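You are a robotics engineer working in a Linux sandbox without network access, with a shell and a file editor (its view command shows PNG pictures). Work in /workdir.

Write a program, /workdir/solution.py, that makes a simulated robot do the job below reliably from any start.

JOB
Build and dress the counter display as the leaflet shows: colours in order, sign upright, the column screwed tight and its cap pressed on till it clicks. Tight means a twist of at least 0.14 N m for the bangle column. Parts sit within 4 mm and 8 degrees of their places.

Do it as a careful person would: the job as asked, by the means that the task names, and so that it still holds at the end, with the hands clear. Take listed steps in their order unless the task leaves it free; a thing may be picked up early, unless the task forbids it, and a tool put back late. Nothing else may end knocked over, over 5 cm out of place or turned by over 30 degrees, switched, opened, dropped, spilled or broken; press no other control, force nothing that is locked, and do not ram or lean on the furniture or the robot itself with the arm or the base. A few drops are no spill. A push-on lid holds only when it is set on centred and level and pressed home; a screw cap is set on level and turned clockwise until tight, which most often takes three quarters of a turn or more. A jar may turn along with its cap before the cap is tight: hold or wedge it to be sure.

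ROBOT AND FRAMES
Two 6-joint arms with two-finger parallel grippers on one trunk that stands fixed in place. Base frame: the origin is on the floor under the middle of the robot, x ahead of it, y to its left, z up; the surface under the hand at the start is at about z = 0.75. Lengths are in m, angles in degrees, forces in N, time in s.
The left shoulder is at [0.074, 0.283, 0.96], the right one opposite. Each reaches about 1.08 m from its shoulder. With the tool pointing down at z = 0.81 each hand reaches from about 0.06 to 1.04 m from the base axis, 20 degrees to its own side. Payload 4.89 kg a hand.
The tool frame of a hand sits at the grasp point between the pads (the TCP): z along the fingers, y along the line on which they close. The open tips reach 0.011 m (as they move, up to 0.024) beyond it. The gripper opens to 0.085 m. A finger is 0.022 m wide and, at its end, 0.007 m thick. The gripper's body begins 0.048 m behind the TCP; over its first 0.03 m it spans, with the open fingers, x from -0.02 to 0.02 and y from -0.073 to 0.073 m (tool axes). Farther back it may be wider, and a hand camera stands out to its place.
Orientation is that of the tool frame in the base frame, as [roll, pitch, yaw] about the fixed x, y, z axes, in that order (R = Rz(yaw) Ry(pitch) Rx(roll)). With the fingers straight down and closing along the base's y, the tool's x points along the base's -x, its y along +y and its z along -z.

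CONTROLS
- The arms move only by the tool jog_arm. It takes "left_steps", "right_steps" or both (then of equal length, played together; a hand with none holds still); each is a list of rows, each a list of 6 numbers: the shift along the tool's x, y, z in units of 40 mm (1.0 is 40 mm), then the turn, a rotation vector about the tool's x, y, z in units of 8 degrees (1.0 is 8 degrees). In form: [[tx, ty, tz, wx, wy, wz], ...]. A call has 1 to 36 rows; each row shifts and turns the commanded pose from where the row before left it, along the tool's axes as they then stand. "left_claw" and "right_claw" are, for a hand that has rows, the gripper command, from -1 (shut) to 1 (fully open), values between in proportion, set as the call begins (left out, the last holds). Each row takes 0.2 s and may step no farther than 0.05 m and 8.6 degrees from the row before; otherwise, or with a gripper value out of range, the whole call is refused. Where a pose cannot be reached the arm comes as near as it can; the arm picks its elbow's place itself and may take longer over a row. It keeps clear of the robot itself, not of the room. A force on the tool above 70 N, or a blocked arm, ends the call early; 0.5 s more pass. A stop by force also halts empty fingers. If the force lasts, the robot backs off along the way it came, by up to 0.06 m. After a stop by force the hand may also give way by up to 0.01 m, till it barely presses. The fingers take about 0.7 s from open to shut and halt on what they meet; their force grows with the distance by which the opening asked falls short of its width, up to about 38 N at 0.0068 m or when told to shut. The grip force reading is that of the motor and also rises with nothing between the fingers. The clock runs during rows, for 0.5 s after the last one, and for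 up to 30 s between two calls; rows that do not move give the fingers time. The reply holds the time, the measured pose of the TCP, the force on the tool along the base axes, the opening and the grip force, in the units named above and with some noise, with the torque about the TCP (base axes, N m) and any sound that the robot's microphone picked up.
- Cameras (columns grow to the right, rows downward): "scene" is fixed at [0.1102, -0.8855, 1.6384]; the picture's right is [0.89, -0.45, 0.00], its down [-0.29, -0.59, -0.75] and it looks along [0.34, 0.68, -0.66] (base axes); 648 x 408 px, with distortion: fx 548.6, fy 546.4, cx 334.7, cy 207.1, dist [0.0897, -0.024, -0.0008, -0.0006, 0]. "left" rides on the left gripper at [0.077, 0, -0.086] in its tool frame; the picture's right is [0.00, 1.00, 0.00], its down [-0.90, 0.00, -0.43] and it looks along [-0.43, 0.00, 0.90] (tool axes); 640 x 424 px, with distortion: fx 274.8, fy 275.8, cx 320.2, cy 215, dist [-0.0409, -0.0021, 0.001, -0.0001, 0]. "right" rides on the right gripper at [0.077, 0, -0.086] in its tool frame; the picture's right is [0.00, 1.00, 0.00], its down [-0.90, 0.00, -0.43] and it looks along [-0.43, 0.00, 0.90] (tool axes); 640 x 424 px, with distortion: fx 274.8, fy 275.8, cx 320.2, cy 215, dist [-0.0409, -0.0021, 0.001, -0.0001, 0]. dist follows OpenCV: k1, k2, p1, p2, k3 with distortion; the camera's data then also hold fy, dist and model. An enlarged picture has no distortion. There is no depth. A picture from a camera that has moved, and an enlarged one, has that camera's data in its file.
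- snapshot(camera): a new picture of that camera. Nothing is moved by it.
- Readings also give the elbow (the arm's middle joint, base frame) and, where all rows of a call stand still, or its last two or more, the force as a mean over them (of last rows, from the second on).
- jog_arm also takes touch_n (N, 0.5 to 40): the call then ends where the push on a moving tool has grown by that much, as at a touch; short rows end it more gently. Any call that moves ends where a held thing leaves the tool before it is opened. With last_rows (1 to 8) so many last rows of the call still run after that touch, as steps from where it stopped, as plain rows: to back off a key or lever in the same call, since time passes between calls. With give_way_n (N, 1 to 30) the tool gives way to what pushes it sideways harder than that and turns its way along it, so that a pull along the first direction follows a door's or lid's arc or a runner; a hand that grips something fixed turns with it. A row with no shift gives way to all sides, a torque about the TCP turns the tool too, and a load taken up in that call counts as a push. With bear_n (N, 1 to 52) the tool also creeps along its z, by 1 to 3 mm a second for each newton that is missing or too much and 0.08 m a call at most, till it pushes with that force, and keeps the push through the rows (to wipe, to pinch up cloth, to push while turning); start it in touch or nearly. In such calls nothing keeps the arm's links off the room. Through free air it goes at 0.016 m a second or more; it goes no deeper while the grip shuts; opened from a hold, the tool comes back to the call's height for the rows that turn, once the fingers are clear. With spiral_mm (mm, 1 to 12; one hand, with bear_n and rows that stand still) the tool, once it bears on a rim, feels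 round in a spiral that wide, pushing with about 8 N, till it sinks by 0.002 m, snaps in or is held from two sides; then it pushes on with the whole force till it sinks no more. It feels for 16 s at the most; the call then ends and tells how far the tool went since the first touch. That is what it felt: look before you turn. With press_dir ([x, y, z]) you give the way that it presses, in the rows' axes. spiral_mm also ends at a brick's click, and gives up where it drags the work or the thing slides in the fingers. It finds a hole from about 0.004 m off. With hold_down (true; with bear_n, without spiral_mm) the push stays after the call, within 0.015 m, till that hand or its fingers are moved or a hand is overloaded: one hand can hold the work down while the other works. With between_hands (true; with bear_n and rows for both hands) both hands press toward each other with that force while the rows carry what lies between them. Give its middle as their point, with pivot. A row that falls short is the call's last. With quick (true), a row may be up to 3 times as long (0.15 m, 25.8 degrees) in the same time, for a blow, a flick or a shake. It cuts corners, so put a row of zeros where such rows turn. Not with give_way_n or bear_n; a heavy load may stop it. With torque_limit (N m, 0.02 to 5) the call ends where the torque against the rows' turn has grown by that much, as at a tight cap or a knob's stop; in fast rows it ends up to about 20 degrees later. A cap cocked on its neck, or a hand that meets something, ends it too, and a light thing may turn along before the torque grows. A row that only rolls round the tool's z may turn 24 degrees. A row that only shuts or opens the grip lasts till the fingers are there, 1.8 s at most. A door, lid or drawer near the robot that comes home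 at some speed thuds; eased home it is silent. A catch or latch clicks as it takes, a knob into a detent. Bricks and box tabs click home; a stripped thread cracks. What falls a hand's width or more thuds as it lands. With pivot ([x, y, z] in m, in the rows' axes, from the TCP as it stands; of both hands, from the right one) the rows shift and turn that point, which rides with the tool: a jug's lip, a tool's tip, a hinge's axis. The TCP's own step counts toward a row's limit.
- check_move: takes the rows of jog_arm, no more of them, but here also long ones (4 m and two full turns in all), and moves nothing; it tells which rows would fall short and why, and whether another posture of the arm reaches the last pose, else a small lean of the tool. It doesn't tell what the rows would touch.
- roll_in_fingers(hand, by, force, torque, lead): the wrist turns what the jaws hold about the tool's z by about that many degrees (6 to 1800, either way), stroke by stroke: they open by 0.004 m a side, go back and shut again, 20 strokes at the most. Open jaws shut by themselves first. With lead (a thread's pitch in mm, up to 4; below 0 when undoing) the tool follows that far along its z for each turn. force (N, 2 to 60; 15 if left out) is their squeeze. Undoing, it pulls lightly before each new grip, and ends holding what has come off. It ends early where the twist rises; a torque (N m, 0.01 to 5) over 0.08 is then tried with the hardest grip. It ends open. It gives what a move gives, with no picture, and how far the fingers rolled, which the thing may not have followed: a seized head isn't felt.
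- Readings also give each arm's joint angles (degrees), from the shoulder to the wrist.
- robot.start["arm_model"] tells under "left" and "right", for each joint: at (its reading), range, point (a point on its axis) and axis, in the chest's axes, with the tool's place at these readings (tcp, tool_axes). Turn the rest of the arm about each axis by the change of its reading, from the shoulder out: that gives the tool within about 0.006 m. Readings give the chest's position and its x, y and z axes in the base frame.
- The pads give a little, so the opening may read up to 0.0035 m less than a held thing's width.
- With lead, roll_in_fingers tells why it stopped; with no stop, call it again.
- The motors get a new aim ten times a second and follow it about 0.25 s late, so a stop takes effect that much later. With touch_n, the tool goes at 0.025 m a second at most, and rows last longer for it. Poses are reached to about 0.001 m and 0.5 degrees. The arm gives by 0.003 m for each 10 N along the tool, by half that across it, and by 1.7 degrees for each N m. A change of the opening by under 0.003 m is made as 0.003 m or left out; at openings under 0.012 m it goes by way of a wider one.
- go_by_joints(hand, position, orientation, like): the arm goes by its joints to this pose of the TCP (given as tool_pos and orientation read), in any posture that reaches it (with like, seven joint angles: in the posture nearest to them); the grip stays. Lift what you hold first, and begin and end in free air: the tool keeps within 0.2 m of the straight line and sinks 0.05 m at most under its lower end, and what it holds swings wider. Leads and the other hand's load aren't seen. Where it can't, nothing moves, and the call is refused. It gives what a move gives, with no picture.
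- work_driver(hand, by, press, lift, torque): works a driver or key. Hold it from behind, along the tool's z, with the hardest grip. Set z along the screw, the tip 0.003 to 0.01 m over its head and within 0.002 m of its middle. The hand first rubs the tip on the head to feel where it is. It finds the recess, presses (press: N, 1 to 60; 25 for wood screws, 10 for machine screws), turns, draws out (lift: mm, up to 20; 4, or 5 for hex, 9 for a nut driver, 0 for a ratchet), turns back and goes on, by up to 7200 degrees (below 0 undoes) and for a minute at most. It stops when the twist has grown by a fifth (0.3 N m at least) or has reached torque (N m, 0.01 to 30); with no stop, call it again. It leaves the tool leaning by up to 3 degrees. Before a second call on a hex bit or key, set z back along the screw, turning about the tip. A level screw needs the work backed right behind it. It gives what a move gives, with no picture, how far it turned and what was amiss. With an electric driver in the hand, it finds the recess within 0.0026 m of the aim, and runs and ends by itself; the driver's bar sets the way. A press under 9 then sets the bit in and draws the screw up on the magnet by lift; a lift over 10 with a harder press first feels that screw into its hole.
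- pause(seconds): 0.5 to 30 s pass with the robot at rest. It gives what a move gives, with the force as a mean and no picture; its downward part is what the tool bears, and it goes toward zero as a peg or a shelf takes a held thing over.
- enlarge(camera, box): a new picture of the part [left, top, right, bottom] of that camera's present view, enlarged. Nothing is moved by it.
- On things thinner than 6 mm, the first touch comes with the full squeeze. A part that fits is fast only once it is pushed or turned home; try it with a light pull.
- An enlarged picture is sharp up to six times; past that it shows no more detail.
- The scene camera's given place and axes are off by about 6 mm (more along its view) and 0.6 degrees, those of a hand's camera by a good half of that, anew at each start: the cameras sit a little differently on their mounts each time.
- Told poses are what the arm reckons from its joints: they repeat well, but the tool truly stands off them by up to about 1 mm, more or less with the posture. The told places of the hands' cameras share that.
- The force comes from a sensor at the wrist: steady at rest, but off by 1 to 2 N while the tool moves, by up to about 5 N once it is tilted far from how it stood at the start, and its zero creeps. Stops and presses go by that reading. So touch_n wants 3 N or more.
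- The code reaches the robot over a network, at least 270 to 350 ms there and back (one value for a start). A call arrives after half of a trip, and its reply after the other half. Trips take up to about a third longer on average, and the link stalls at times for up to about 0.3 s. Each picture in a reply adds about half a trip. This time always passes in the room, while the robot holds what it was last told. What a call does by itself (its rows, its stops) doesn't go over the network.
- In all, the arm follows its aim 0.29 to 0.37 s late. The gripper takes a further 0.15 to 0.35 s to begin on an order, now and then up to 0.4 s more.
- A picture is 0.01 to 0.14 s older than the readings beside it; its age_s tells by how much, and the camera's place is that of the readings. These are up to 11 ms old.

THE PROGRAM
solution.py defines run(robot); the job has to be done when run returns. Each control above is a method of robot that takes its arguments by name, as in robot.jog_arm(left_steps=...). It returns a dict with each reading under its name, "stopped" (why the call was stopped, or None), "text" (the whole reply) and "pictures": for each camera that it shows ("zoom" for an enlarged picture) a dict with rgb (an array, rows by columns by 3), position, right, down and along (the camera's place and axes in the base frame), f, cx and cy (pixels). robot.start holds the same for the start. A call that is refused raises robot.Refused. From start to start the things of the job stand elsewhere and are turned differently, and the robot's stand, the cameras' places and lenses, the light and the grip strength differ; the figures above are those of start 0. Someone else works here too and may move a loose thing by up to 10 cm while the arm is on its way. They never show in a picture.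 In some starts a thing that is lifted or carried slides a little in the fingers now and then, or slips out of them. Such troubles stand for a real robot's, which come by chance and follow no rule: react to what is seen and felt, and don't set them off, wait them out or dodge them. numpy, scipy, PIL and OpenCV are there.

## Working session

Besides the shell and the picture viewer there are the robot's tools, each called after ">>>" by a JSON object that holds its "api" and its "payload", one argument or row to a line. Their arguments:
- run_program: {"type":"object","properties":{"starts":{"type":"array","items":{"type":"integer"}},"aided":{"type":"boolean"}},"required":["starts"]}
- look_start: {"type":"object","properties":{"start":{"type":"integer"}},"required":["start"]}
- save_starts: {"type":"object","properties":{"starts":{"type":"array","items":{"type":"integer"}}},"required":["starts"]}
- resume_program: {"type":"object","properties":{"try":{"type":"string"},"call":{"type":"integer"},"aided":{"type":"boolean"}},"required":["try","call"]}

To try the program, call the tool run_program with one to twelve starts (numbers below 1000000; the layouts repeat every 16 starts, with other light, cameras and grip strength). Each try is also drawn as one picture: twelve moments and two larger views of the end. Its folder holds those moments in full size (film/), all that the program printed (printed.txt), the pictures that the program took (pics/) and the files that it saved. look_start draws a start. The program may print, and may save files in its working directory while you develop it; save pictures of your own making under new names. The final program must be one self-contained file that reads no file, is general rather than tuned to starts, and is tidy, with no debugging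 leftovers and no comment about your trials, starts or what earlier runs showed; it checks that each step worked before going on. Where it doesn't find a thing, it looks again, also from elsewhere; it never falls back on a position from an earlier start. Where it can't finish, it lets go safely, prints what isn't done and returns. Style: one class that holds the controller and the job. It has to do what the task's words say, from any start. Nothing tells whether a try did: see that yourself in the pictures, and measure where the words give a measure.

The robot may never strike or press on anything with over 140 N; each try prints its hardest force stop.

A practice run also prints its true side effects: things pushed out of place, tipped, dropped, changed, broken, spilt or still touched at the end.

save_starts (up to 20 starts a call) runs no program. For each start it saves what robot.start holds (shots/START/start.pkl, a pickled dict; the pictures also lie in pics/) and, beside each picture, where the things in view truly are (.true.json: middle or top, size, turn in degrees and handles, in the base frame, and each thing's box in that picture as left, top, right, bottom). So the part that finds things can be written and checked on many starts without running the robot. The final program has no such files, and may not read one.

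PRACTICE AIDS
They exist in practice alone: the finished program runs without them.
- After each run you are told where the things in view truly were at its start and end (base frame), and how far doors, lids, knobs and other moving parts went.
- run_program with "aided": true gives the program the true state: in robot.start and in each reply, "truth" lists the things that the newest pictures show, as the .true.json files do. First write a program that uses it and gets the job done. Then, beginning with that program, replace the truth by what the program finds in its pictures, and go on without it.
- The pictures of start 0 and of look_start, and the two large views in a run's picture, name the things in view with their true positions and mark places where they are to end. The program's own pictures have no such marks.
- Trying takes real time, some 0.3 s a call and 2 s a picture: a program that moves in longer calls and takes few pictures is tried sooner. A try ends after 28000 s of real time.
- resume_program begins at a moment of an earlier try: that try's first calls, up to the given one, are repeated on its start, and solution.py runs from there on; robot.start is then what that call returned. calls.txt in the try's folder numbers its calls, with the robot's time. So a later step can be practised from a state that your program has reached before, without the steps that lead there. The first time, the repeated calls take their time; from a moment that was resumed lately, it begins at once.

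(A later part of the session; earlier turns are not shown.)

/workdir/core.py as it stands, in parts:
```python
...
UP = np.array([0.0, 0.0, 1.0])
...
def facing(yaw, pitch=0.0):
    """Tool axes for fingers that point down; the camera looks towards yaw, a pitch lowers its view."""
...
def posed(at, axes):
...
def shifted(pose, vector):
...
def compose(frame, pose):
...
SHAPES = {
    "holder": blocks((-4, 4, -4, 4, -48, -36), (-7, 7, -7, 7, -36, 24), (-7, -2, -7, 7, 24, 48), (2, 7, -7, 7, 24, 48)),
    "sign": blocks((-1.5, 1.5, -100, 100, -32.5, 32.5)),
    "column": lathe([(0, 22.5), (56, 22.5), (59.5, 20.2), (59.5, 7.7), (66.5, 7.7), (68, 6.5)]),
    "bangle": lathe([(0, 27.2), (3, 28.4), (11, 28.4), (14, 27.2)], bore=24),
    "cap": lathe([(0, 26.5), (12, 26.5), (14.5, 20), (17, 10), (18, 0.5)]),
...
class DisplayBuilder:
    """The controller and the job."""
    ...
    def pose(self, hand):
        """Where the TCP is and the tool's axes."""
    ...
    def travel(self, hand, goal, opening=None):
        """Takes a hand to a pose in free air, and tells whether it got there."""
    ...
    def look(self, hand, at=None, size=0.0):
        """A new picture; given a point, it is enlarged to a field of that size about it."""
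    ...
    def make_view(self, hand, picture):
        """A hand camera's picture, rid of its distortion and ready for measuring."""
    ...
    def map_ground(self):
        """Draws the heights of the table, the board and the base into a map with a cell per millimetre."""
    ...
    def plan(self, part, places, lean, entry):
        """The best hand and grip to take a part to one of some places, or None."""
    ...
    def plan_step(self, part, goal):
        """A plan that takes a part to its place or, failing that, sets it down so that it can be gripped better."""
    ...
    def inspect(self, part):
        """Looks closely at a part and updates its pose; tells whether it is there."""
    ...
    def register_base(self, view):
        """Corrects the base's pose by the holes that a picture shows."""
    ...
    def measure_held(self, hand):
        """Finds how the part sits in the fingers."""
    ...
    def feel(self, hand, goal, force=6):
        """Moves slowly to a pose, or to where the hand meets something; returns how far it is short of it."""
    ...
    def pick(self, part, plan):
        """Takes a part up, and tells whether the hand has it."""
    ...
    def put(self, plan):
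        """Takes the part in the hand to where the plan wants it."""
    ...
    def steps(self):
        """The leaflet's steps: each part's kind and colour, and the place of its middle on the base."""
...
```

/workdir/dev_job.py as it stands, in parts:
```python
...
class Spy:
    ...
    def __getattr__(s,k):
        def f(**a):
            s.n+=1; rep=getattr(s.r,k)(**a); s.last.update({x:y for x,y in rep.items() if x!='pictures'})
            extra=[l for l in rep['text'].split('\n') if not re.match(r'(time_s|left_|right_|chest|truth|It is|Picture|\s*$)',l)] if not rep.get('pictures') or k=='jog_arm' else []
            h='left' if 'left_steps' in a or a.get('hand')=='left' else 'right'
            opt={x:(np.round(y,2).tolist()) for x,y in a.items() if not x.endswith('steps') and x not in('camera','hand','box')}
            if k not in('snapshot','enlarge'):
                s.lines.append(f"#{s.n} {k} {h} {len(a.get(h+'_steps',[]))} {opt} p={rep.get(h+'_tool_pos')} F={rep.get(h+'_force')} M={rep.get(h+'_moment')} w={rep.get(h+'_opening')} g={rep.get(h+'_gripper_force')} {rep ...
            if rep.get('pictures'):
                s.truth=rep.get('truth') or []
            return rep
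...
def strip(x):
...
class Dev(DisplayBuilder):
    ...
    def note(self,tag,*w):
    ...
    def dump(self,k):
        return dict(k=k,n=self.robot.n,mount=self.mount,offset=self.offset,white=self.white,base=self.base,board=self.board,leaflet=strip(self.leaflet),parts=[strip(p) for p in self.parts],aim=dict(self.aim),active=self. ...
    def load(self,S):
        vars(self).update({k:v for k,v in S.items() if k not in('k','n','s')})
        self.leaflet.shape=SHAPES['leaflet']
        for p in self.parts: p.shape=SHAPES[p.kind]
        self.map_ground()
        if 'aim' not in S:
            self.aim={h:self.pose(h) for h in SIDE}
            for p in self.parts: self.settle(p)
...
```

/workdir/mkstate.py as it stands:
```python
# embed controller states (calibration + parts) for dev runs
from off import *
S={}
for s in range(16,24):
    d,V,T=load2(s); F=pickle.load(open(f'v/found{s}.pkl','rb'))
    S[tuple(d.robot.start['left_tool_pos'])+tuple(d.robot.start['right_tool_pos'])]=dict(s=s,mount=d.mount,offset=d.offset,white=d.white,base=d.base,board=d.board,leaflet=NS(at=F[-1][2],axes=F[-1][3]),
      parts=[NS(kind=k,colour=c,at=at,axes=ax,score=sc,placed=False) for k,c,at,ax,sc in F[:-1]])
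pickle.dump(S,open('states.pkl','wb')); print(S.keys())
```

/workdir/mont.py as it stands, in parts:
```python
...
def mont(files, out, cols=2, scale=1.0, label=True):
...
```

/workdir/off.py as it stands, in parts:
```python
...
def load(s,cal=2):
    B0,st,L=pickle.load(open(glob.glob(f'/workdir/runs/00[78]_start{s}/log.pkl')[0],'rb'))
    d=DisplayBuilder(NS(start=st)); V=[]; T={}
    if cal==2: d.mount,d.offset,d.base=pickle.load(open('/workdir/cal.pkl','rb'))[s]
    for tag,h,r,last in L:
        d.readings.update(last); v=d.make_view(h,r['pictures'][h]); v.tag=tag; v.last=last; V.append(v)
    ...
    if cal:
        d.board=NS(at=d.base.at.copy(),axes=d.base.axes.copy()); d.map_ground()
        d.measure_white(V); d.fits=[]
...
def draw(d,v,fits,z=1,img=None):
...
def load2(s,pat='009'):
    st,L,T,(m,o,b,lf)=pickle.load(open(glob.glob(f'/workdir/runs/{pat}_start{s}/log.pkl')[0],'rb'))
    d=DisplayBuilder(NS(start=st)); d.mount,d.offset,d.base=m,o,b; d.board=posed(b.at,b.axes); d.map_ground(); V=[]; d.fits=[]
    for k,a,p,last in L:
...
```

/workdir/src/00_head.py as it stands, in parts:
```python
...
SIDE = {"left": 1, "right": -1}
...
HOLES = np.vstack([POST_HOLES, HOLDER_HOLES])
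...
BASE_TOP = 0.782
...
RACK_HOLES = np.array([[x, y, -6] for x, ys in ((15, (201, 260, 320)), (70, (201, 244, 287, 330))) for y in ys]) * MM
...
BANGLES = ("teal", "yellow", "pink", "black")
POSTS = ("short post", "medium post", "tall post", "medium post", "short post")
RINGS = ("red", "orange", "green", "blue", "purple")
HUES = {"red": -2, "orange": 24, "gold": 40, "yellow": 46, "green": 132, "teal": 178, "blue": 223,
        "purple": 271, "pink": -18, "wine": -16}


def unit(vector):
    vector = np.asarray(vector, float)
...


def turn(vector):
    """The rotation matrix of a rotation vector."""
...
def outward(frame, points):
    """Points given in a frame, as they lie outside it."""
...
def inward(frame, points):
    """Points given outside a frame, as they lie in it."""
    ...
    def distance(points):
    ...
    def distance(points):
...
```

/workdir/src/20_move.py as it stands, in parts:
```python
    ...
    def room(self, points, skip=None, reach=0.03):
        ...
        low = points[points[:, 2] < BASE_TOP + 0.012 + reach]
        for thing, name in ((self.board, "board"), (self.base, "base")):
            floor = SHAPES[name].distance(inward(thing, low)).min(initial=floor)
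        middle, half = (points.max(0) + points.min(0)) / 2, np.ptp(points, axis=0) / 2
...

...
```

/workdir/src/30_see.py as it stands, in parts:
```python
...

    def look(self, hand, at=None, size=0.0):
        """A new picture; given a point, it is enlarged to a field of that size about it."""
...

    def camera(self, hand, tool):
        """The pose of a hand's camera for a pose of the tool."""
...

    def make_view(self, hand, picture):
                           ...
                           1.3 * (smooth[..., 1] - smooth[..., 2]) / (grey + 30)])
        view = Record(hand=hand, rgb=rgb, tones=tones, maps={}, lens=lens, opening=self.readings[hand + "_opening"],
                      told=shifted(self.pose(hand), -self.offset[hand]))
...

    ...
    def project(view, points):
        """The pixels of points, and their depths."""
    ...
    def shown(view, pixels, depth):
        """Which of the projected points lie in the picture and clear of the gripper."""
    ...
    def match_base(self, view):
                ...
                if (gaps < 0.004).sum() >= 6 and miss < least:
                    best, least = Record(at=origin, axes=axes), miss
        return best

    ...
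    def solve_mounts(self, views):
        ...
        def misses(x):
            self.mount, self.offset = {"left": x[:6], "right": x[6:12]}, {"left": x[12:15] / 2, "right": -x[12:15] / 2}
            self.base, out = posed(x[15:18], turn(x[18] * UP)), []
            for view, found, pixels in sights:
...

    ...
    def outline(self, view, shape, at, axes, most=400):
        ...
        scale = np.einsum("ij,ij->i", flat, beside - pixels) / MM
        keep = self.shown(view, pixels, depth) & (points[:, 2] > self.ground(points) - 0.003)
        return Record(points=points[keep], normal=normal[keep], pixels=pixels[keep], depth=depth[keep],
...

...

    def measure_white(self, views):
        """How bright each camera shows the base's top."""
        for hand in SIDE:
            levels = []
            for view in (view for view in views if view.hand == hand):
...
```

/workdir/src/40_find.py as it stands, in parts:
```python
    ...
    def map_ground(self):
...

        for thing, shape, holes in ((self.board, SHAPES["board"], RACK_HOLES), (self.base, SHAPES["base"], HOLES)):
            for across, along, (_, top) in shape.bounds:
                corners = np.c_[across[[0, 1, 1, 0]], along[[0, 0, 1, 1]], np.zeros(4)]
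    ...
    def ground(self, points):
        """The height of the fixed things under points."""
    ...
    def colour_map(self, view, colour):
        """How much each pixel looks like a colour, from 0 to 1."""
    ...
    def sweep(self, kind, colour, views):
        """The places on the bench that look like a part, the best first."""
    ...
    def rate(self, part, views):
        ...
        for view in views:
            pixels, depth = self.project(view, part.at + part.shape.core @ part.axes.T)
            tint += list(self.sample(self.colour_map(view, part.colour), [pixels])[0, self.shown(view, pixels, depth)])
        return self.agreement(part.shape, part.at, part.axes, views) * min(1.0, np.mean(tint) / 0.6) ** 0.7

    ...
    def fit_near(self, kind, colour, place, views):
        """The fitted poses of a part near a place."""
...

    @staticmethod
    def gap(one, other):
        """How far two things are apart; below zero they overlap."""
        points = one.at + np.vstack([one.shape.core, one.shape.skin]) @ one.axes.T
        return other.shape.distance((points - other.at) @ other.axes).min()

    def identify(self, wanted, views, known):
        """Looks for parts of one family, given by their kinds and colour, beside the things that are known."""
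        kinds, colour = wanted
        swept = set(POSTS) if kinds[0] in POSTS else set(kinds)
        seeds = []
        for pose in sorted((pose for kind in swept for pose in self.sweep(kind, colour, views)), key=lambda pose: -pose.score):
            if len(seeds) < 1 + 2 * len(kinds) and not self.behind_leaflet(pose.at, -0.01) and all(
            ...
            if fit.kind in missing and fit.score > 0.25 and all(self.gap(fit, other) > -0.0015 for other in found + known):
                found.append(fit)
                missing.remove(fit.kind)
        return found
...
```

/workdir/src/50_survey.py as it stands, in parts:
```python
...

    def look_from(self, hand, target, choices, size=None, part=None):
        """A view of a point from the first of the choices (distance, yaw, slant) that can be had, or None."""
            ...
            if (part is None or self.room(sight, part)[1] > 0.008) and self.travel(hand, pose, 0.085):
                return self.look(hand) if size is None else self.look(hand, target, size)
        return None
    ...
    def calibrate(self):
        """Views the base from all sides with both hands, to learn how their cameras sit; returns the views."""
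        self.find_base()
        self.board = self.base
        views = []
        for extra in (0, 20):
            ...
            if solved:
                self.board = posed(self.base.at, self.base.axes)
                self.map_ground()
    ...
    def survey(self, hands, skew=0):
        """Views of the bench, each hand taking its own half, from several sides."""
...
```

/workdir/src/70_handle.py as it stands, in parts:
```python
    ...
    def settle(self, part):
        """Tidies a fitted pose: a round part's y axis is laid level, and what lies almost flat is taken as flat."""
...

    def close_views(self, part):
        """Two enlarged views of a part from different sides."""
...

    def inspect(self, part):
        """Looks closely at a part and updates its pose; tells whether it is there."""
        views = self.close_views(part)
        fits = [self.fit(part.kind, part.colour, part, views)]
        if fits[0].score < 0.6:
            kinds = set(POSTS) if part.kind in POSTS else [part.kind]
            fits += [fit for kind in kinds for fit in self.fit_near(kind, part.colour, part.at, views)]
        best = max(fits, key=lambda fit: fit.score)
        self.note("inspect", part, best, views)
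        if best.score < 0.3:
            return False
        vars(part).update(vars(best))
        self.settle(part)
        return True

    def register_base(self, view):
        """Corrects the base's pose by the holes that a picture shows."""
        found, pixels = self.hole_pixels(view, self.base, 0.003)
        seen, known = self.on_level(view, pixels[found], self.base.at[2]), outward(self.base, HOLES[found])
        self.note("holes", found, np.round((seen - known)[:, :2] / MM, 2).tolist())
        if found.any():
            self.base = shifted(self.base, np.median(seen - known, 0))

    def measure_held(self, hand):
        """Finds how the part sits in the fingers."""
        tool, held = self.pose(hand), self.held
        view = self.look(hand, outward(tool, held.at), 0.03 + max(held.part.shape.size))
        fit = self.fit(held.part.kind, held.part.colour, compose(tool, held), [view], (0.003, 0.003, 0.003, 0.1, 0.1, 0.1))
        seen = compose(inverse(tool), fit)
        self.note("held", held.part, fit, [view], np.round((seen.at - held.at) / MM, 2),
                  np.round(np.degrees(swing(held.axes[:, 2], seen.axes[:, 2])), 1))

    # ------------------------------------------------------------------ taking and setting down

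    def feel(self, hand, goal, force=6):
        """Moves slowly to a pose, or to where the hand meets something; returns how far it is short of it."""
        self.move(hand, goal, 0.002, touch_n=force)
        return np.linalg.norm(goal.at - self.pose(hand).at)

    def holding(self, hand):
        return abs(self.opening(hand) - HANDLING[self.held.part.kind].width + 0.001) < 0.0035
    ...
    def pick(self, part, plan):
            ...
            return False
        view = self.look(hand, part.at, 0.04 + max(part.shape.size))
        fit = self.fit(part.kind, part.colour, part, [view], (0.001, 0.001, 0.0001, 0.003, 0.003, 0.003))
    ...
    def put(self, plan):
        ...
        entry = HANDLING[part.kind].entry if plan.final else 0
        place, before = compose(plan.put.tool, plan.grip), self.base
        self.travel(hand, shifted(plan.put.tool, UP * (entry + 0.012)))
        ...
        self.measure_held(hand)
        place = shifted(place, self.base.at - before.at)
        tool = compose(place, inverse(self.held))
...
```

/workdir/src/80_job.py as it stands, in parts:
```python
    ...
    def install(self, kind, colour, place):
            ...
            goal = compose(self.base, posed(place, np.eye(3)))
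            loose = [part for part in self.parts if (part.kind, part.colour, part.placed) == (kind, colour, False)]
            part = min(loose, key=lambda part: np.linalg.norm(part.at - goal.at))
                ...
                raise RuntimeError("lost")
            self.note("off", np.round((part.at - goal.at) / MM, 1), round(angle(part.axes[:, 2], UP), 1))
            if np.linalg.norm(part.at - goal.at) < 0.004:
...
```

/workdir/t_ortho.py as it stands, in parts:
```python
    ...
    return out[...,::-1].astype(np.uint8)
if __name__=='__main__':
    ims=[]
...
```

>>> {"api": "run_program", "payload": {
  "starts": [16],
  "aided": true
}}

```text
start 16: the program ran to its end; ended at 165 s after 68 calls; force stops 0; side effects: none; picture: runs/011_start16/film.png
truly, at the start (base frame, m): short ring post middle [0.754, 0.304, 0.788], turned 121.0 degrees; resin ring middle [0.695, 0.44, 0.755], turned 180.0 degrees; medium ring post middle [0.784, 0.223, 0.766], turned 24.0 degrees; resin ring middle [0.517, 0.189, 0.767], turned -147.0 degrees; tall ring post middle [0.527, 0.34, 0.802], turned -154.0 degrees; resin ring middle [0.634, 0.43, 0.761], turned 22.0 degrees; medium ring post middle [0.758, 0.106, 0.795], turned -136.0 degrees; resin ring middle [0.414, 0.203, 0.755], turned -84.0 degrees; short ring post middle [0.66, 0.251, 0.79], turned -90.0 degrees; resin ring middle [0.778, 0.413, 0.755], turned -86.0 degrees; sign holder middle [0.66, 0.37, 0.812], turned -90.0 degrees; sign holder middle [0.66, 0.31, 0.812], turned -90.0 degrees; display sign middle [0.495, 0.05, 0.794], turned -90.0 degrees; small resin bangle middle [0.62, -0.26, 0.769], turned -90.0 degrees; small resin bangle middle [0.461, -0.165, 0.769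], turned -129.0 degrees; small resin bangle middle [0.54, -0.302, 0.769], turned 76.0 degrees
truly, at the end (base frame, m): short ring post middle [0.754, 0.304, 0.788], turned 121.0 degrees; resin ring middle [0.695, 0.44, 0.755], turned 180.0 degrees; medium ring post middle [0.784, 0.223, 0.766], turned 24.0 degrees; resin ring middle [0.517, 0.189, 0.767], turned -147.0 degrees; resin ring middle [0.634, 0.43, 0.761], turned 22.0 degrees; medium ring post middle [0.758, 0.106, 0.795], turned -136.0 degrees; resin ring middle [0.414, 0.203, 0.755], turned -84.0 degrees; short ring post middle [0.66, 0.251, 0.79], turned -90.0 degrees; resin ring middle [0.778, 0.413, 0.755], turned -86.0 degrees; sign holder middle [0.69, 0.009, 0.818], turned -90.0 degrees; sign holder middle [0.69, 0.165, 0.818], turned 90.0 degrees; display sign middle [0.69, 0.087, 0.876], turned -90.0 degrees; small resin bangle middle [0.62, -0.26, 0.769], turned -90.0 degrees; small resin bangle middle [0.461, -0.165, 0.769], turned -129.0 degrees; small resin bangle middle [0.54, -0.302, 0.769], turned 76.0 degrees; small resin bangle middle [0.62, -0.165, 0.769], turned -90.0 degrees
0 ==== step 0 ('holder', 'gold') call 0
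5 inspect holder gold s0.57 tilt0.6 moved[0.81 0.37 0.16] err[0.32 0.7  0.16] t0
5 off [-29.3 145.3  -6. ] 0.0
7 last holder gold s0.71 tilt0.1 moved[-0.3  -0.12 -0.  ] err[ 0.02  0.58 -0.  ] t0
13 holes [ True  True  True False False False False] [[0.22, 0.2], [0.2, 0.2], [0.14, 0.11]]
14 held holder gold s0.65 tilt0.5  err[ 0.08  0.9  -0.23] t0 [0.54 0.2  0.03] [-0.3 -0.5 -0. ]
16 seat 0.1
17 press [ 0.7 -0.4 -0. ]
23 inspect holder gold s0.62 tilt0.5 moved[ 0.68  0.41 -0.15] err[ 1.16  0.56 -0.15] t0
23 off [ 1.4  0.  -0. ] 0.0
23 ==== step 1 ('holder', 'gold') call 23
27 inspect holder gold s0.59 tilt0.6 moved[ 1.06  0.07 -0.26] err[ 0.28  0.69 -0.26] t0
27 off [-30.  361.1  -6. ] 0.0
29 last holder gold s0.68 tilt0.1 moved[-0.1  -0.51 -0.01] err[ 0.18  0.18 -0.01] t0
35 holes [False  True  True  True  True False False] [[-0.37, -0.57], [-0.38, -0.42], [-0.37, -0.34], [-0.39, -0.23]]
36 held holder gold s0.57 tilt0.5  err[ 0.04  0.52 -0.28] t0 [ 0.72  0.15 -0.03] [-0.5 -0.7 -0. ]
38 seat 11.7
39 spiral [-0.1 -0.4 -0.4]
40 press [ 0.2 -0.5 -0.5]
46 inspect holder gold s0.62 tilt0.5 moved[0.24 0.22 0.36] err[ 0.45 -0.12 -0.04] t0
46 off [ 0.5 -0.3 -0. ] 0.0
46 ==== step 2 ('sign', 'wine') call 46
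50 inspect sign wine s0.68 tilt1.7 moved[-0.2   0.89 -2.1 ] err[ 0.45  0.42 -1.6 ] t0
50 off [-194.2  -36.8  -82.2] 1.7
52 last sign wine s0.57 tilt1.7 moved[-1.16  0.02 -0.  ] err[-0.71  0.43 -1.6 ] t0
58 holes [ True  True  True  True  True False False] [[0.06, -0.18], [-0.02, -0.06], [-0.13, 0.04], [-0.27, -0.08], [-0.35, -0.16]]
59 held sign wine s0.52 tilt0.3  err[ 0.45  0.32 -2.14] t0 [ 0.3   0.19 -0.28] [-0.4 -0.3 -0. ]
61 seat -0.5
62 press [ 0.5 -0.2 -0.6]
68 inspect sign wine s0.63 tilt0.2 moved[ 0.92 -0.18  1.24] err[ 1.03 -0.26 -0.77] t0
68 off [ 1.5 -0.4  0.7] 0.2
calls 68 cpu 6 time 164.6
```

```bash
cd /workdir && sed -i "s/(time_s|left_|right_|chest|truth|It is|Picture|/(time_s|left_|right_|left joints|right joints|stopped in|chest|truth|It is|Picture|/; s/{rep.get('stopped')} {extra}/{(rep.get('stopped') or '')[:110]} {extra}/" dev_job.py; grep -v '>>' runs/011_start16/trace.txt | grep -E 'touch|bear|claw.: -' | sed -E 's/\["(left|right) joints allow[^"]*"/[/; s/"stopped in[^"]*"//' | cut -c1-520
cat > pv.py <<'E'
# python3 pv.py run idx... : overlays of noted fits
from off import *
import sys
def loadp(run):
    S,P=pickle.load(open(f'/workdir/runs/{run}/pics.pkl','rb'))
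    d=DisplayBuilder.__new__(DisplayBuilder); vars(d).update({k:v for k,v in S.items() if k not in('k','n')}); d.held=None
    d.leaflet.shape=SHAPES['leaflet']; d.map_ground(); d.parts=[]; out=[]
    for n,tag,fit,prior,hand,png,lens,told,op,t,others in P:
        rgb=cv2.imdecode(png,1)[...,::-1]; d.pose=lambda h:shifted(told,d.offset[h]); d.readings[hand+'_opening']=op
        v=d.make_view(hand,dict(rgb=rgb,f=lens[0,0],fy=lens[1,1],cx=lens[0,2],cy=lens[1,2]))
        fit.shape=SHAPES[fit.kind]
        for o in others: o.shape=SHAPES[o.kind]
        out.append(NS(n=n,tag=tag,fit=fit,prior=prior,view=v,truth=t,others=others))
    return d,out
if __name__=='__main__':
    d,P=loadp(sys.argv[1]); sel=sys.argv[2:]; I=[]
    for p in P:
        if not sel or str(p.n) in sel or p.tag in sel or p.fit.kind.split()[0] in sel:
            i=draw(d,p.view,[p.fit]); i=cv2.resize(i,(640,424)); cv2.putText(i,f'{p.n} {p.tag} {p.fit.score:.2f}',(5,22),0,.7,(255,255,0),2); I.append(i)
    mont(I,'v/a.png',3 if len(I)<=9 else 4,1 if len(I)<=6 else .75)
E
python3 pv.py 011_start16 5 7 14 23 50 52 59 68
```

```text
#6 jog_arm left 24 {'left_claw': -0.25} p=[0.6601, 0.3098, 0.8618] F=[-0.1, -0.3, 0.8] M=[0.03, -0.01, 0.01] w=0.0317 g=0.1 None []
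#8 jog_arm left 7 {'touch_n': 6} p=[0.6604, 0.3103, 0.829] F=[-0.7, -0.6, 0.5] M=[0.1, -0.1, 0.02] w=0.0317 g=0.1 None []
#9 jog_arm left 9 {'touch_n': 6} p=[0.6605, 0.3105, 0.8172] F=[0.2, -0.3, 0.1] M=[0.04, 0.03, 0.01] w=0.0317 g=0.0 None []
#10 jog_arm left 3 {'left_claw': -0.91} p=[0.6605, 0.3105, 0.8172] F=[0.0, -0.3, 0.3] M=[0.04, 0.02, 0.01] w=0.0139 g=39.3 None []
#16 jog_arm left 12 {'touch_n': 5} p=[0.69, 0.1652, 0.8233] F=[-0.3, -0.4, 1.1] M=[0.05, -0.03, 0.01] w=0.0139 g=39.4 stopped in row 12 (left hand): the force on the tool changed by as much as was asked; the commanded pose now lies on the row's line, as far along as the tool got [, ]
#17 jog_arm left 8 {'bear_n': 20, 'press_dir': [-0.0, -0.0, 1.0]} p=[0.6903, 0.1651, 0.8232] F=[-4.8, 1.3, 18.5] M=[0.03, 0.19, 0.0] w=0.0139 g=38.5 None []
#18 jog_arm left 3 {'left_claw': -0.25} p=[0.6902, 0.1651, 0.8233] F=[-0.3, -0.3, 0.7] M=[0.06, -0.05, 0.01] w=0.0317 g=0.1 None []
#28 jog_arm left 8 {'left_claw': -0.25} p=[0.6603, 0.3701, 0.8615] F=[-0.7, 0.0, 0.5] M=[0.0, -0.09, 0.01] w=0.0323 g=0.0 None []
#30 jog_arm left 7 {'touch_n': 6} p=[0.66, 0.3696, 0.8294] F=[-0.1, 0.0, 0.7] M=[0.0, 0.0, 0.02] w=0.0323 g=0.1 None []
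#31 jog_arm left 9 {'touch_n': 6} p=[0.6597, 0.3694, 0.8168] F=[0.4, 0.0, 0.3] M=[0.01, 0.07, 0.02] w=0.0323 g=0.2 None []
#32 jog_arm left 3 {'left_claw': -0.91} p=[0.6598, 0.3694, 0.8169] F=[0.3, 0.3, 0.4] M=[-0.01, 0.05, 0.01] w=0.0139 g=33.7 None []
#38 jog_arm left 12 {'touch_n': 5} p=[0.6884, 0.009, 0.8347] F=[-0.4, -0.2, 0.5] M=[0.02, -0.08, 0.02] w=0.0139 g=33.8 stopped in row 5 (left hand): the force on the tool changed by as much as was asked; the commanded pose now lies on the row's line, as far along as the tool got [, ]
#39 jog_arm left 3 {'bear_n': 12, 'spiral_mm': 4, 'press_dir': [0.0, -0.01, 1.0]} p=[0.6895, 0.0087, 0.8226] F=[-1.0, -0.6, 2.0] M=[0.12, -0.05, 0.01] w=0.0139 g=33.8 stopped in row 3 (left hand): it sank and bears again, or is held from two sides; the commanded pose is now the measured one [, 'the left tool went since the first touch: [0.0012, -0.0003, -0.012]', 'stopped in row 3 (left hand): it sank and bears again, or is held from two sides; the commanded pose is now the measured one']
#40 jog_arm left 8 {'bear_n': 20, 'press_dir': [0.0, -0.01, 1.0]} p=[0.6898, 0.0086, 0.8225] F=[-4.2, 1.5, 19.1] M=[0.15, 0.21, 0.03] w=0.0139 g=33.7 None []
#41 jog_arm left 3 {'left_claw': -0.25} p=[0.6897, 0.0087, 0.8225] F=[-0.6, -0.7, 0.4] M=[0.1, -0.09, 0.03] w=0.0317 g=0.0 None []
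#51 jog_arm left 9 {'left_claw': -0.51} p=[0.4961, 0.0505, 0.8457] F=[-0.1, -0.1, 0.6] M=[0.02, -0.01, 0.03] w=0.0208 g=0.1 None []
#53 jog_arm left 7 {'touch_n': 6} p=[0.4942, 0.0508, 0.8132] F=[-0.4, -0.2, 0.9] M=[0.03, -0.05, 0.03] w=0.0205 g=0.0 None []
#54 jog_arm left 9 {'touch_n': 6} p=[0.4936, 0.0507, 0.8014] F=[-0.2, -0.5, 0.0] M=[0.07, -0.02, 0.02] w=0.0208 g=0.1 None []
#55 jog_arm left 3 {'left_claw': -1.0} p=[0.495, 0.0505, 0.8015] F=[3.6, 1.1, 0.0] M=[-0.13, -0.19, -0.04] w=0.0026 g=38.0 None []
#61 jog_arm left 18 {'touch_n': 5} p=[0.6894, 0.087, 0.8832] F=[-0.7, 0.8, 4.3] M=[-0.1, -0.03, -0.02] w=0.0026 g=37.0 None []
#62 jog_arm left 8 {'bear_n': 20, 'press_dir': [0.0, -0.01, 1.0]} p=[0.6898, 0.087, 0.8831] F=[-2.7, 0.7, 20.1] M=[-0.01, 0.01, -0.02] w=0.0026 g=37.4 None []
#63 jog_arm left 3 {'left_claw': -0.51} p=[0.6897, 0.087, 0.8832] F=[-0.6, 0.2, 0.2] M=[-0.04, -0.09, 0.01] w=0.0208 g=0.0 None []
```

View /workdir/v/a.png

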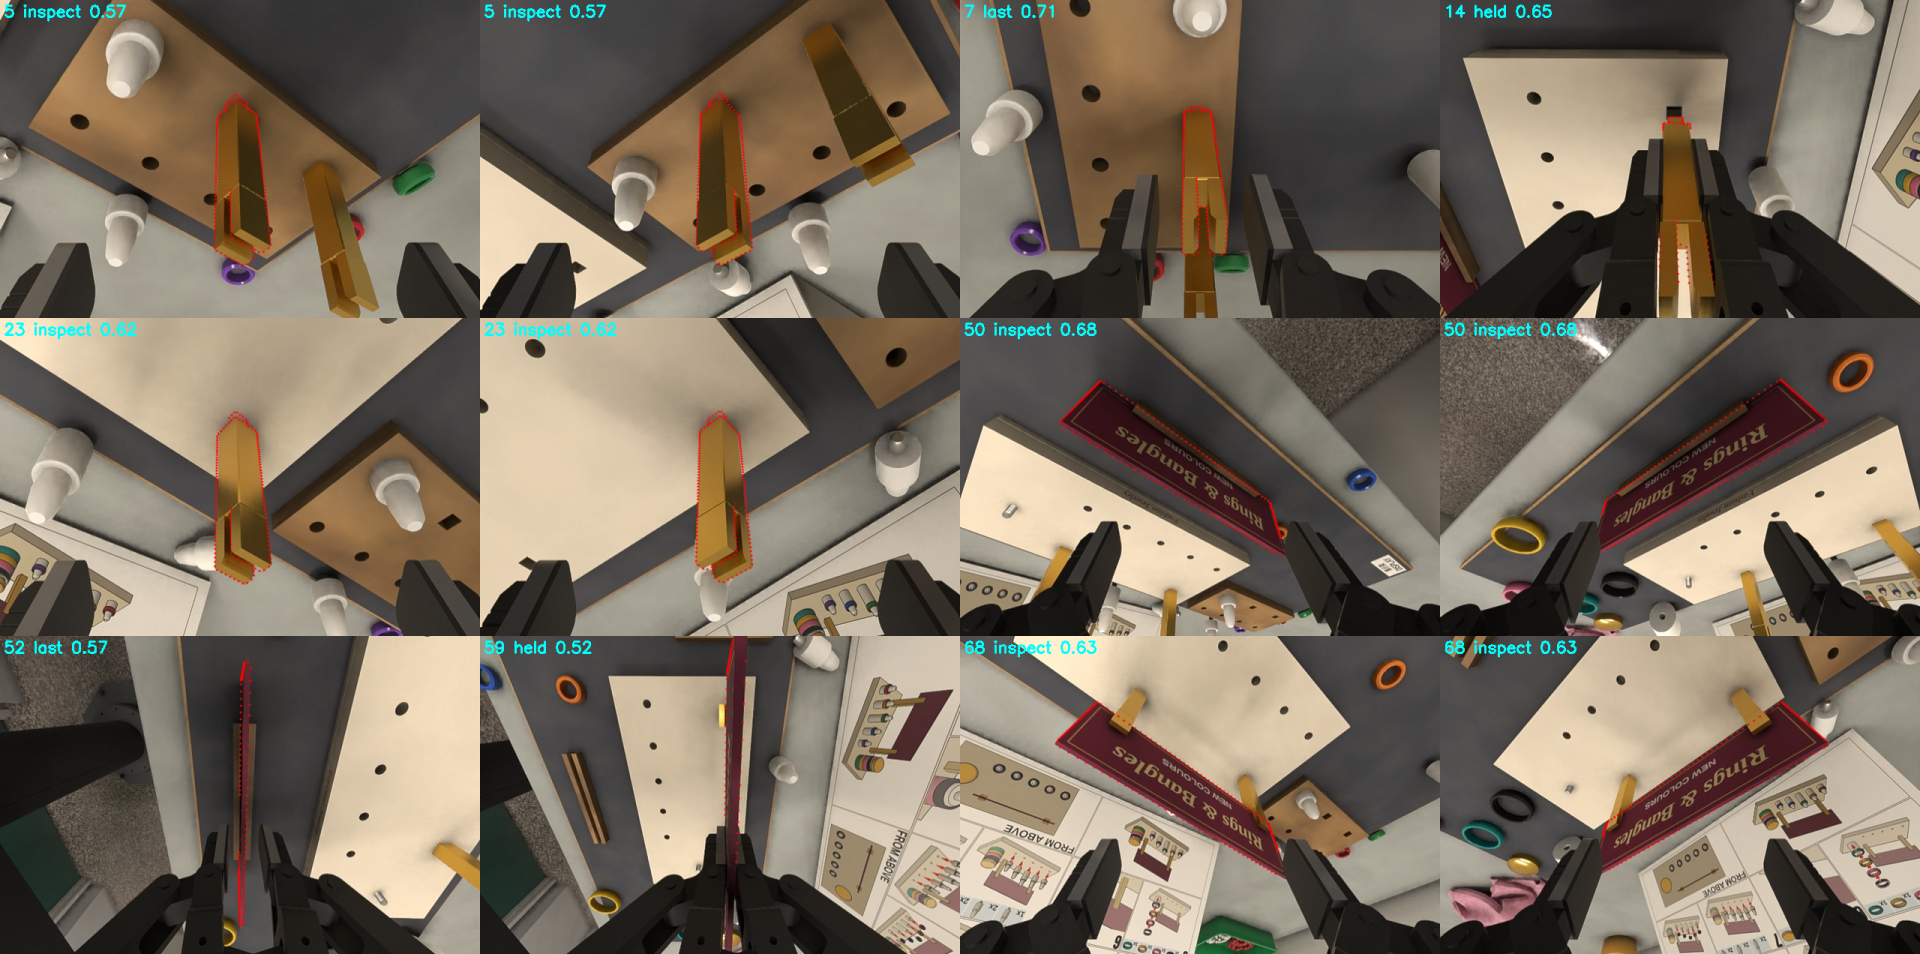

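```bash
cd /workdir && cat >> dev_job.py <<'E'

def exp_col(d,r):
    kind,colour,place=d.steps()[3]; goal=compose(d.base,posed(place,np.eye(3)))
    part=next(p for p in d.parts if p.kind=='column')
    d.inspect(part); plan=d.plan_step(part,goal); d.pick(part,plan); d.put(plan)
    d.inspect(part); plan=d.plan_step(part,goal); d.pick(part,plan); h=plan.hand
    plan.put.tool=posed(plan.put.tool.at,facing(90))
    d.travel(h,shifted(plan.put.tool,UP*.03)); d.register_base(d.look(h)); d.measure_held(h)
    print('feel',d.feel(h,shifted(plan.put.tool,-UP*.002),5), d.pose(h).at*1e3, plan.put.tool.at*1e3, r.n)
    for by in (40,100):
        rep=r.roll_in_fingers(hand=h,by=by,force=15,torque=0.2,lead=1.25); print([l for l in rep['text'].split('\n') if not l.startswith(('left','chest','truth'))])
E
python3 build.py dev_job from=011_start16:68 'ONLY=[2]' 'HOOK="exp_col"'; python3 -c "import solution"
```

```text
(no output)
```

>>> {"api": "resume_program", "payload": {
  "try": "011_start16",
  "call": 68,
  "aided": true
}}

```text
start 16: the program ran to its end; ended at 185 s after 7 calls; force stops 0; side effects: none; picture: runs/012_start16/film.png
truly, at the start (base frame, m): short ring post middle [0.754, 0.304, 0.788], turned 121.0 degrees; resin ring middle [0.695, 0.44, 0.755], turned 180.0 degrees; medium ring post middle [0.784, 0.223, 0.766], turned 24.0 degrees; resin ring middle [0.517, 0.189, 0.767], turned -147.0 degrees; tall ring post middle [0.527, 0.34, 0.802], turned -154.0 degrees; resin ring middle [0.634, 0.43, 0.761], turned 22.0 degrees; medium ring post middle [0.758, 0.106, 0.795], turned -136.0 degrees; resin ring middle [0.414, 0.203, 0.755], turned -84.0 degrees; short ring post middle [0.66, 0.251, 0.79], turned -90.0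 degrees; resin ring middle [0.778, 0.413, 0.755], turned -86.0 degrees; sign holder middle [0.66, 0.37, 0.812], turned -90.0 degrees; sign holder middle [0.66, 0.31, 0.812], turned -90.0 degrees; display sign middle [0.495, 0.05, 0.794], turned -90.0 degrees; small resin bangle middle [0.62, -0.26, 0.769], turned -90.0 degrees; small resin bangle middle [0.461, -0.165, 0.769], turned -129.0 degrees; small resin bangle middle [0.54, -0.302, 0.769], turned 76.0 degrees
truly, at the end (base frame, m): short ring post middle [0.754, 0.304, 0.788], turned 121.0 degrees; resin ring middle [0.695, 0.44, 0.755], turned 180.0 degrees; medium ring post middle [0.784, 0.223, 0.766], turned 24.0 degrees; resin ring middle [0.517, 0.189, 0.767], turned -147.0 degrees; tall ring post middle [0.527, 0.34, 0.802], turned -154.0 degrees; resin ring middle [0.634, 0.43, 0.761], turned 22.0 degrees; medium ring post middle [0.758, 0.106, 0.795], turned -136.0 degrees; resin ring middle [0.414, 0.203, 0.755], turned -84.0 degrees; short ring post middle [0.66, 0.251, 0.79], turned -90.0 degrees; resin ring middle [0.778, 0.413, 0.755], turned -86.0 degrees; sign holder middle [0.69, 0.009, 0.818], turned -90.0 degrees; sign holder middle [0.69, 0.165, 0.818], turned 90.0 degrees; display sign middle [0.69, 0.087, 0.876], turned -90.0 degrees; small resin bangle middle [0.62, -0.26, 0.769], turned -90.0 degrees; small resin bangle middle [0.461, -0.165, 0.769], turned -129.0 degrees; small resin bangle middle [0.54, -0.302, 0.769], turned 76.0 degrees
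73 inspect column white s0.25 tilt90.1 moved[-20.8    8.13  -0.37] None
75 last column white s0.05 tilt89.6 moved[-0.2  -0.65 -0.  ] None
Traceback (most recent call last):
  File "solution.py", line 1282, in run
    if HOOK: globals()[HOOK](d,r)
             ~~~~~~~~~~~~~~~^^^^^
  File "solution.py", line 1291, in exp_col
    d.inspect(part); plan=d.plan_step(part,goal); d.pick(part,plan); d.put(plan)
                                                                     ~~~~~^^^^^^
  File "solution.py", line 1164, in put
    hand, part = plan.hand, self.held.part
                            ^^^^^^^^^^^^^^
AttributeError: 'NoneType' object has no attribute 'part'

calls 75 cpu 3 time 184.5
```

```bash
cd /workdir && python3 pv.py 012_start16
```

```text
(no output)
```

View /workdir/v/a.png

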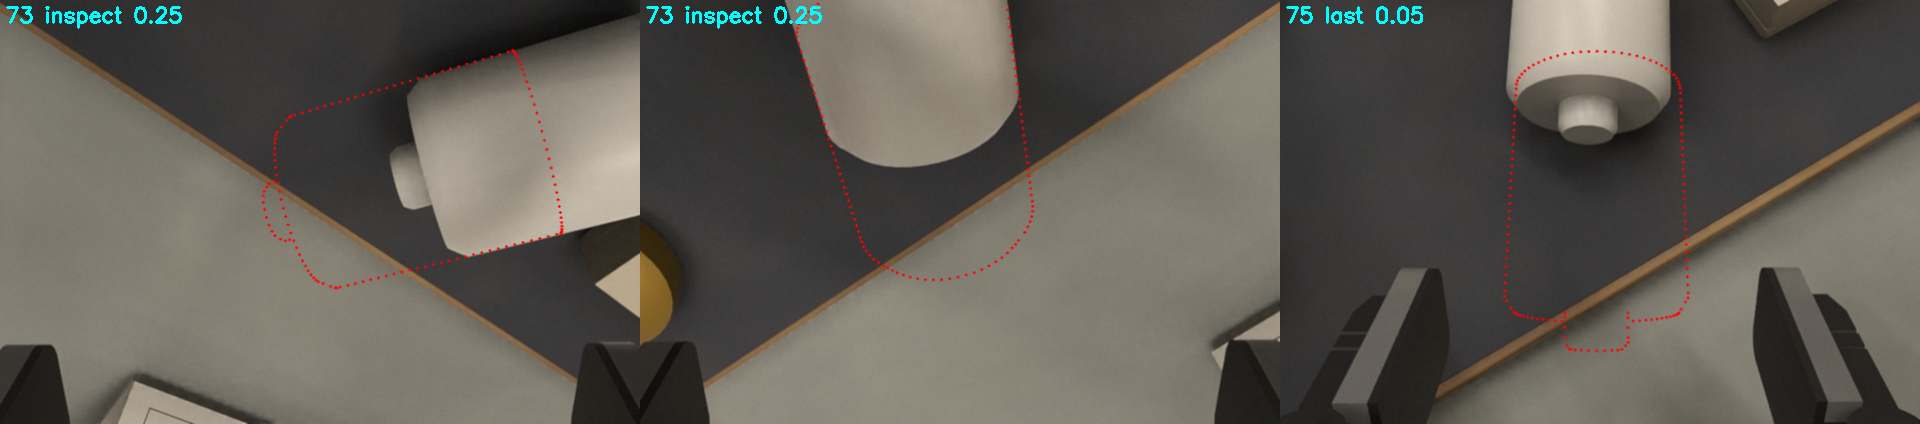

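```bash
cd /workdir && python3 - <<'E'
s=open('src/30_see.py').read()
a=s.index('    def look(self'); b=s.index('    def camera(self')
s=s[:a]+'''    def look(self, hand, part=None):
        """A new picture; given a part, it is enlarged about it and knows what else may be in the way."""
        if part is None:
            return self.make_view(hand, self.robot.snapshot(camera=hand)["pictures"][hand])
        frame = self.frames[hand]
        x, y, depth = inward(self.camera(hand, self.pose(hand)), part.at)
        half = frame.size / 2 * np.clip((0.04 + max(part.shape.size)) * frame.focus / depth / frame.size[1], 0.2, 1.0)
        middle = np.clip(np.array([x, y]) / depth * frame.focus + frame.middle, half, frame.size - half)
        box = np.r_[middle - half, middle + half].round().astype(int).tolist()
        view = self.make_view(hand, self.robot.enlarge(camera=hand, box=box)["pictures"]["zoom"])
        sight = np.linspace(part.at, view.at, 20)
        view.screens = [thing for thing in [self.base, self.board] + self.parts if thing is not part
                        and thing.shape.distance(inward(thing, sight)).min() < max(part.shape.size) / 2 + 0.01]
        return view

'''+s[b:]
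s=s.replace('maps={}, lens=lens,','maps={}, screens=[], lens=lens,')
s=s.replace('''    @staticmethod
    def sample(image''','''    @staticmethod
    def unscreened(view, points):
        """Which points no other thing hides."""
        clear = np.ones(len(points), bool)
        for thing in view.screens:
            march = points[:, None] + unit(view.at - points)[:, None] * np.arange(0.002, 0.1, 0.003)[:, None]
            clear &= thing.shape.distance(inward(thing, march)).min(1) > -0.0005
        return clear

    @staticmethod
    def sample(image''')
s=s.replace("keep = self.shown(view, pixels, depth) & (points[:, 2] > self.ground(points) - 0.003)","keep = self.shown(view, pixels, depth) & self.unscreened(view, points) & (points[:, 2] > self.ground(points) - 0.003)")
s=s.replace("best, least = Record(at=origin, axes=axes), miss","best, least = Record(at=origin, axes=axes, shape=SHAPES[\"base\"]), miss")
s=s.replace("self.base, out = posed(x[15:18], turn(x[18] * UP)), []","self.base.at, self.base.axes, out = x[15:18], turn(x[18] * UP), []")
s=s.replace("\n\n\n    def measure_white","\n\n    def measure_white")
open('src/30_see.py','w').write(s)

s=open('src/40_find.py').read()
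s=s.replace('''            pixels, depth = self.project(view, part.at + part.shape.core @ part.axes.T)
            tint += list(self.sample(self.colour_map(view, part.colour), [pixels])[0, self.shown(view, pixels, depth)])
''','''            points = outward(part, part.shape.core)
            pixels, depth = self.project(view, points)
            seen = self.shown(view, pixels, depth) & self.unscreened(view, points)
            tint += list(self.sample(self.colour_map(view, part.colour), [pixels])[0, seen])
''')
s=s.replace('''        for thing, shape, holes in ((self.board, SHAPES["board"], RACK_HOLES), (self.base, SHAPES["base"], HOLES)):
            for across, along, (_, top) in shape.bounds:''','''        for thing, holes in ((self.board, RACK_HOLES), (self.base, HOLES)):
            for across, along, (_, top) in thing.shape.bounds:''')
open('src/40_find.py','w').write(s)

s=open('src/20_move.py').read()
s=s.replace('''        for thing, name in ((self.board, "board"), (self.base, "base")):
            floor = SHAPES[name].distance(inward(thing, low)).min(initial=floor)''','''        for thing in (self.board, self.base):
            floor = thing.shape.distance(inward(thing, low)).min(initial=floor)''')
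open('src/20_move.py','w').write(s)

s=open('src/50_survey.py').read()
s=s.replace("def look_from(self, hand, target, choices, size=None, part=None):","def look_from(self, hand, target, choices, part=None):")
s=s.replace("return self.look(hand) if size is None else self.look(hand, target, size)","return self.look(hand, part)")
s=s.replace("        self.board = self.base\n","        self.board = Record(at=self.base.at, axes=self.base.axes, shape=SHAPES[\"board\"])\n")
s=s.replace("self.board = posed(self.base.at, self.base.axes)","self.board.at, self.board.axes = self.base.at, self.base.axes")
s+='''
    def hand_for(self, point):
        """The hand that looks at a point: the one at work, unless the point lies well on the other side."""
        if self.active and point[1] * SIDE[self.active] > -0.13:
            return self.active
        return "left" if point[1] > 0 else "right"

    def views_round(self, point):
        """Views of the surroundings of a point from three sides."""
        hand, target = self.hand_for(point), np.r_[point[:2], BASE_TOP]
        views = [self.look_from(hand, target, [(distance, yaw + change, slant) for distance in (0.27, 0.33)
                                               for slant in (28, 12) for change in (0, 25, -25, 50, -50)])
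                 for yaw in (100, 0, -100)]
        return [view for view in views if view]

    def close_views(self, part):
        """Two enlarged views of a part from different sides."""
        hand = self.hand_for(part.at)
        views = [self.look_from(hand, part.at, [(distance, side * yaw, slant) for distance in (0.19, 0.26)
                                                for slant in (38, 25, 12) for yaw in (40, 65, 20, 90, 125)], part)
                 for side in (1, -1)]
        return [view for view in views if view]
'''
open('src/50_survey.py','w').write(s)

s=open('src/70_handle.py').read()
a=s.index('    def close_views'); b=s.index('    def register_base')
s=s[:a]+'''    def inspect(self, part):
        """Looks closely at a part and updates its pose, and a post's kind; tells whether it is there."""
        for _ in range(3):
            views, kinds = self.close_views(part), set(family(part.kind))
            fits = [self.fit(part.kind, part.colour, part, views)]
            if fits[0].score < SURE:
                fits += [fit for kind in kinds for fit in self.fit_near(kind, part.colour, part.at, views)]
            best = max(fits, key=lambda fit: fit.score)
            self.note("inspect", part, best, views)
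            if best.score < LIKELY:
                break
            moved = np.linalg.norm(best.at - part.at)
            vars(part).update(vars(best))
            self.settle(part)
            if moved < 0.012:
                return True
        return False

    def look_for(self, kind, colour, views):
        """Adds the likeliest part of a family that a closer look bears out; tells whether there was one."""
        for part in self.identify((family(kind) * 2)[:5], colour, views):
            self.parts.append(part)
            if self.inspect(part):
                return True
            self.parts.pop()
        return False

    def locate(self, kind, colour, near):
        """A loose part, freshly measured. One that has gone is sought nearby, then all over the bench."""
        skews, tried = [0, 25], []
        while True:
            loose = [part for part in self.parts if part.kind in family(kind) and part.colour == colour
                     and not part.placed and not any(part is other for other in tried)]
            if loose:
                part = min(loose, key=lambda part: (part.kind != kind, np.linalg.norm(part.at - near)))
                if self.inspect(part):
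                    tried.append(part)
                else:
                    self.parts = [other for other in self.parts if other is not part]
                    if self.look_for(kind, colour, self.views_round(part.at)):
                        tried.append(self.parts[-1])
            elif not skews:
                raise RuntimeError(f"the {colour} {kind} is not to be found")
            elif self.look_for(kind, colour, self.survey(SIDE, skews.pop(0))):
                tried.append(self.parts[-1])
            if tried and tried[-1].kind == kind:
                return tried[-1]

'''+s[b:]
s=s.replace("            self.base = shifted(self.base, np.median(seen - known, 0))","            self.base.at = self.base.at + np.median(seen - known, 0)")
s=s.replace('''        view = self.look(hand, outward(tool, held.at), 0.03 + max(held.part.shape.size))
''','''        vars(held.part).update(vars(compose(tool, held)))
        view = self.look(hand, held.part)
''')
s=s.replace("view = self.look(hand, part.at, 0.04 + max(part.shape.size))","view = self.look(hand, part)")
s=s.replace("place, before = compose(plan.put.tool, plan.grip), self.base","place, before = compose(plan.put.tool, plan.grip), self.base.at").replace("self.base.at - before.at","self.base.at - before")
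open('src/70_handle.py','w').write(s)

s=open('src/40_find.py').read()
s=s.replace('''    def identify(self, wanted, views, known):
        """Looks for parts of one family, given by their kinds and colour, beside the things that are known."""
        kinds, colour = wanted
        swept = set(POSTS) if kinds[0] in POSTS else set(kinds)
        seeds = []
        for pose in sorted((pose for kind in swept for pose in self.sweep(kind, colour, views)), key=lambda pose: -pose.score):''','''    def identify(self, kinds, colour, views):
        """Looks for parts of one family and colour beside those that are known."""
        seeds, known = [], self.parts
        for pose in sorted((pose for kind in set(kinds) for pose in self.sweep(kind, colour, views)), key=lambda pose: -pose.score):''')
s=s.replace("                found.append(fit)\n","                self.settle(fit)\n                found.append(fit)\n")
open('src/40_find.py','w').write(s)

s=open('src/00_head.py').read()
s=s.replace('''def unit(vector):''','''# How well a fitted part has to agree with the pictures.
LIKELY, SURE = 0.42, 0.6


def family(kind):
    """The kinds of part that may be taken for this one."""
    return POSTS if kind in POSTS else (kind,)


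def unit(vector):''',1).replace('"wine": -16}\n\n\n#','"wine": -16}\n\n#')
open('src/00_head.py','w').write(s)

s=open('src/80_job.py').read()
a=s.index('            loose = [part'); b=s.index('            self.note("off"')
s=s[:a]+'            part = self.locate(kind, colour, goal.at)\n'+s[b:]
s+='''
    def prepare(self):
        """Calibrates the cameras and finds the parts."""
        views = self.calibrate() + self.survey(("right", "left"))
        wanted = [(("bangle",), colour) for colour in BANGLES] + [(("ring",), colour) for colour in RINGS]
        for kinds, colour in wanted + [(("cap",), "gold"), (("sign",), "wine"), (("holder",) * 2, "gold"),
                                       (("column",), "white"), (POSTS, "white")]:
            self.parts += self.identify(kinds, colour, views)
'''
open('src/80_job.py','w').write(s)
s=open('dev_job.py').read()
s=s.replace("        self.leaflet.shape=SHAPES['leaflet']\n","        self.leaflet.shape=SHAPES['leaflet']; self.base.shape=SHAPES['base']; self.board.shape=SHAPES['board']\n")
s=s.replace("base=self.base,board=self.board,","base=strip(self.base),board=strip(self.board),")
s=s.replace("""    part=next(p for p in d.parts if p.kind=='column')
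    d.inspect(part); plan""","""    part=d.locate(kind,colour,goal.at); plan""")
open('dev_job.py','w').write(s)
s=open('pv.py').read()
s=s.replace("d.leaflet.shape=SHAPES['leaflet'];","d.leaflet.shape=SHAPES['leaflet']; d.base.shape=SHAPES['base']; d.board.shape=SHAPES['board'];")
s=s.replace("        out.append(NS(n=n","        v.screens=[o for o in others+[d.base,d.board] if o.shape.distance(inward(o,np.linspace(fit.at,v.at,20))).min()<max(fit.shape.size)/2+0.01]\n        out.append(NS(n=n")
open('pv.py','w').write(s)
s=open('off.py').read()
s=s.replace("d.board=NS(at=d.base.at.copy(),axes=d.base.axes.copy());","d.base.shape=SHAPES['base']; d.board=NS(at=d.base.at.copy(),axes=d.base.axes.copy(),shape=SHAPES['board']);")
s=s.replace("d.board=posed(b.at,b.axes);","d.base.shape=SHAPES['base']; d.board=NS(at=b.at,axes=b.axes,shape=SHAPES['board']);")
open('off.py','w').write(s)
s=open('mkstate.py').read()
s=s.replace("base=d.base,board=d.board","base=posed(d.base.at,d.base.axes),board=posed(d.base.at,d.base.axes)")
open('mkstate.py','w').write(s)
E
python3 build.py dev_job from=011_start16:68 'ONLY=[2]' 'HOOK="exp_col"'; python3 -c "import solution"
```

```text
(no output)
```

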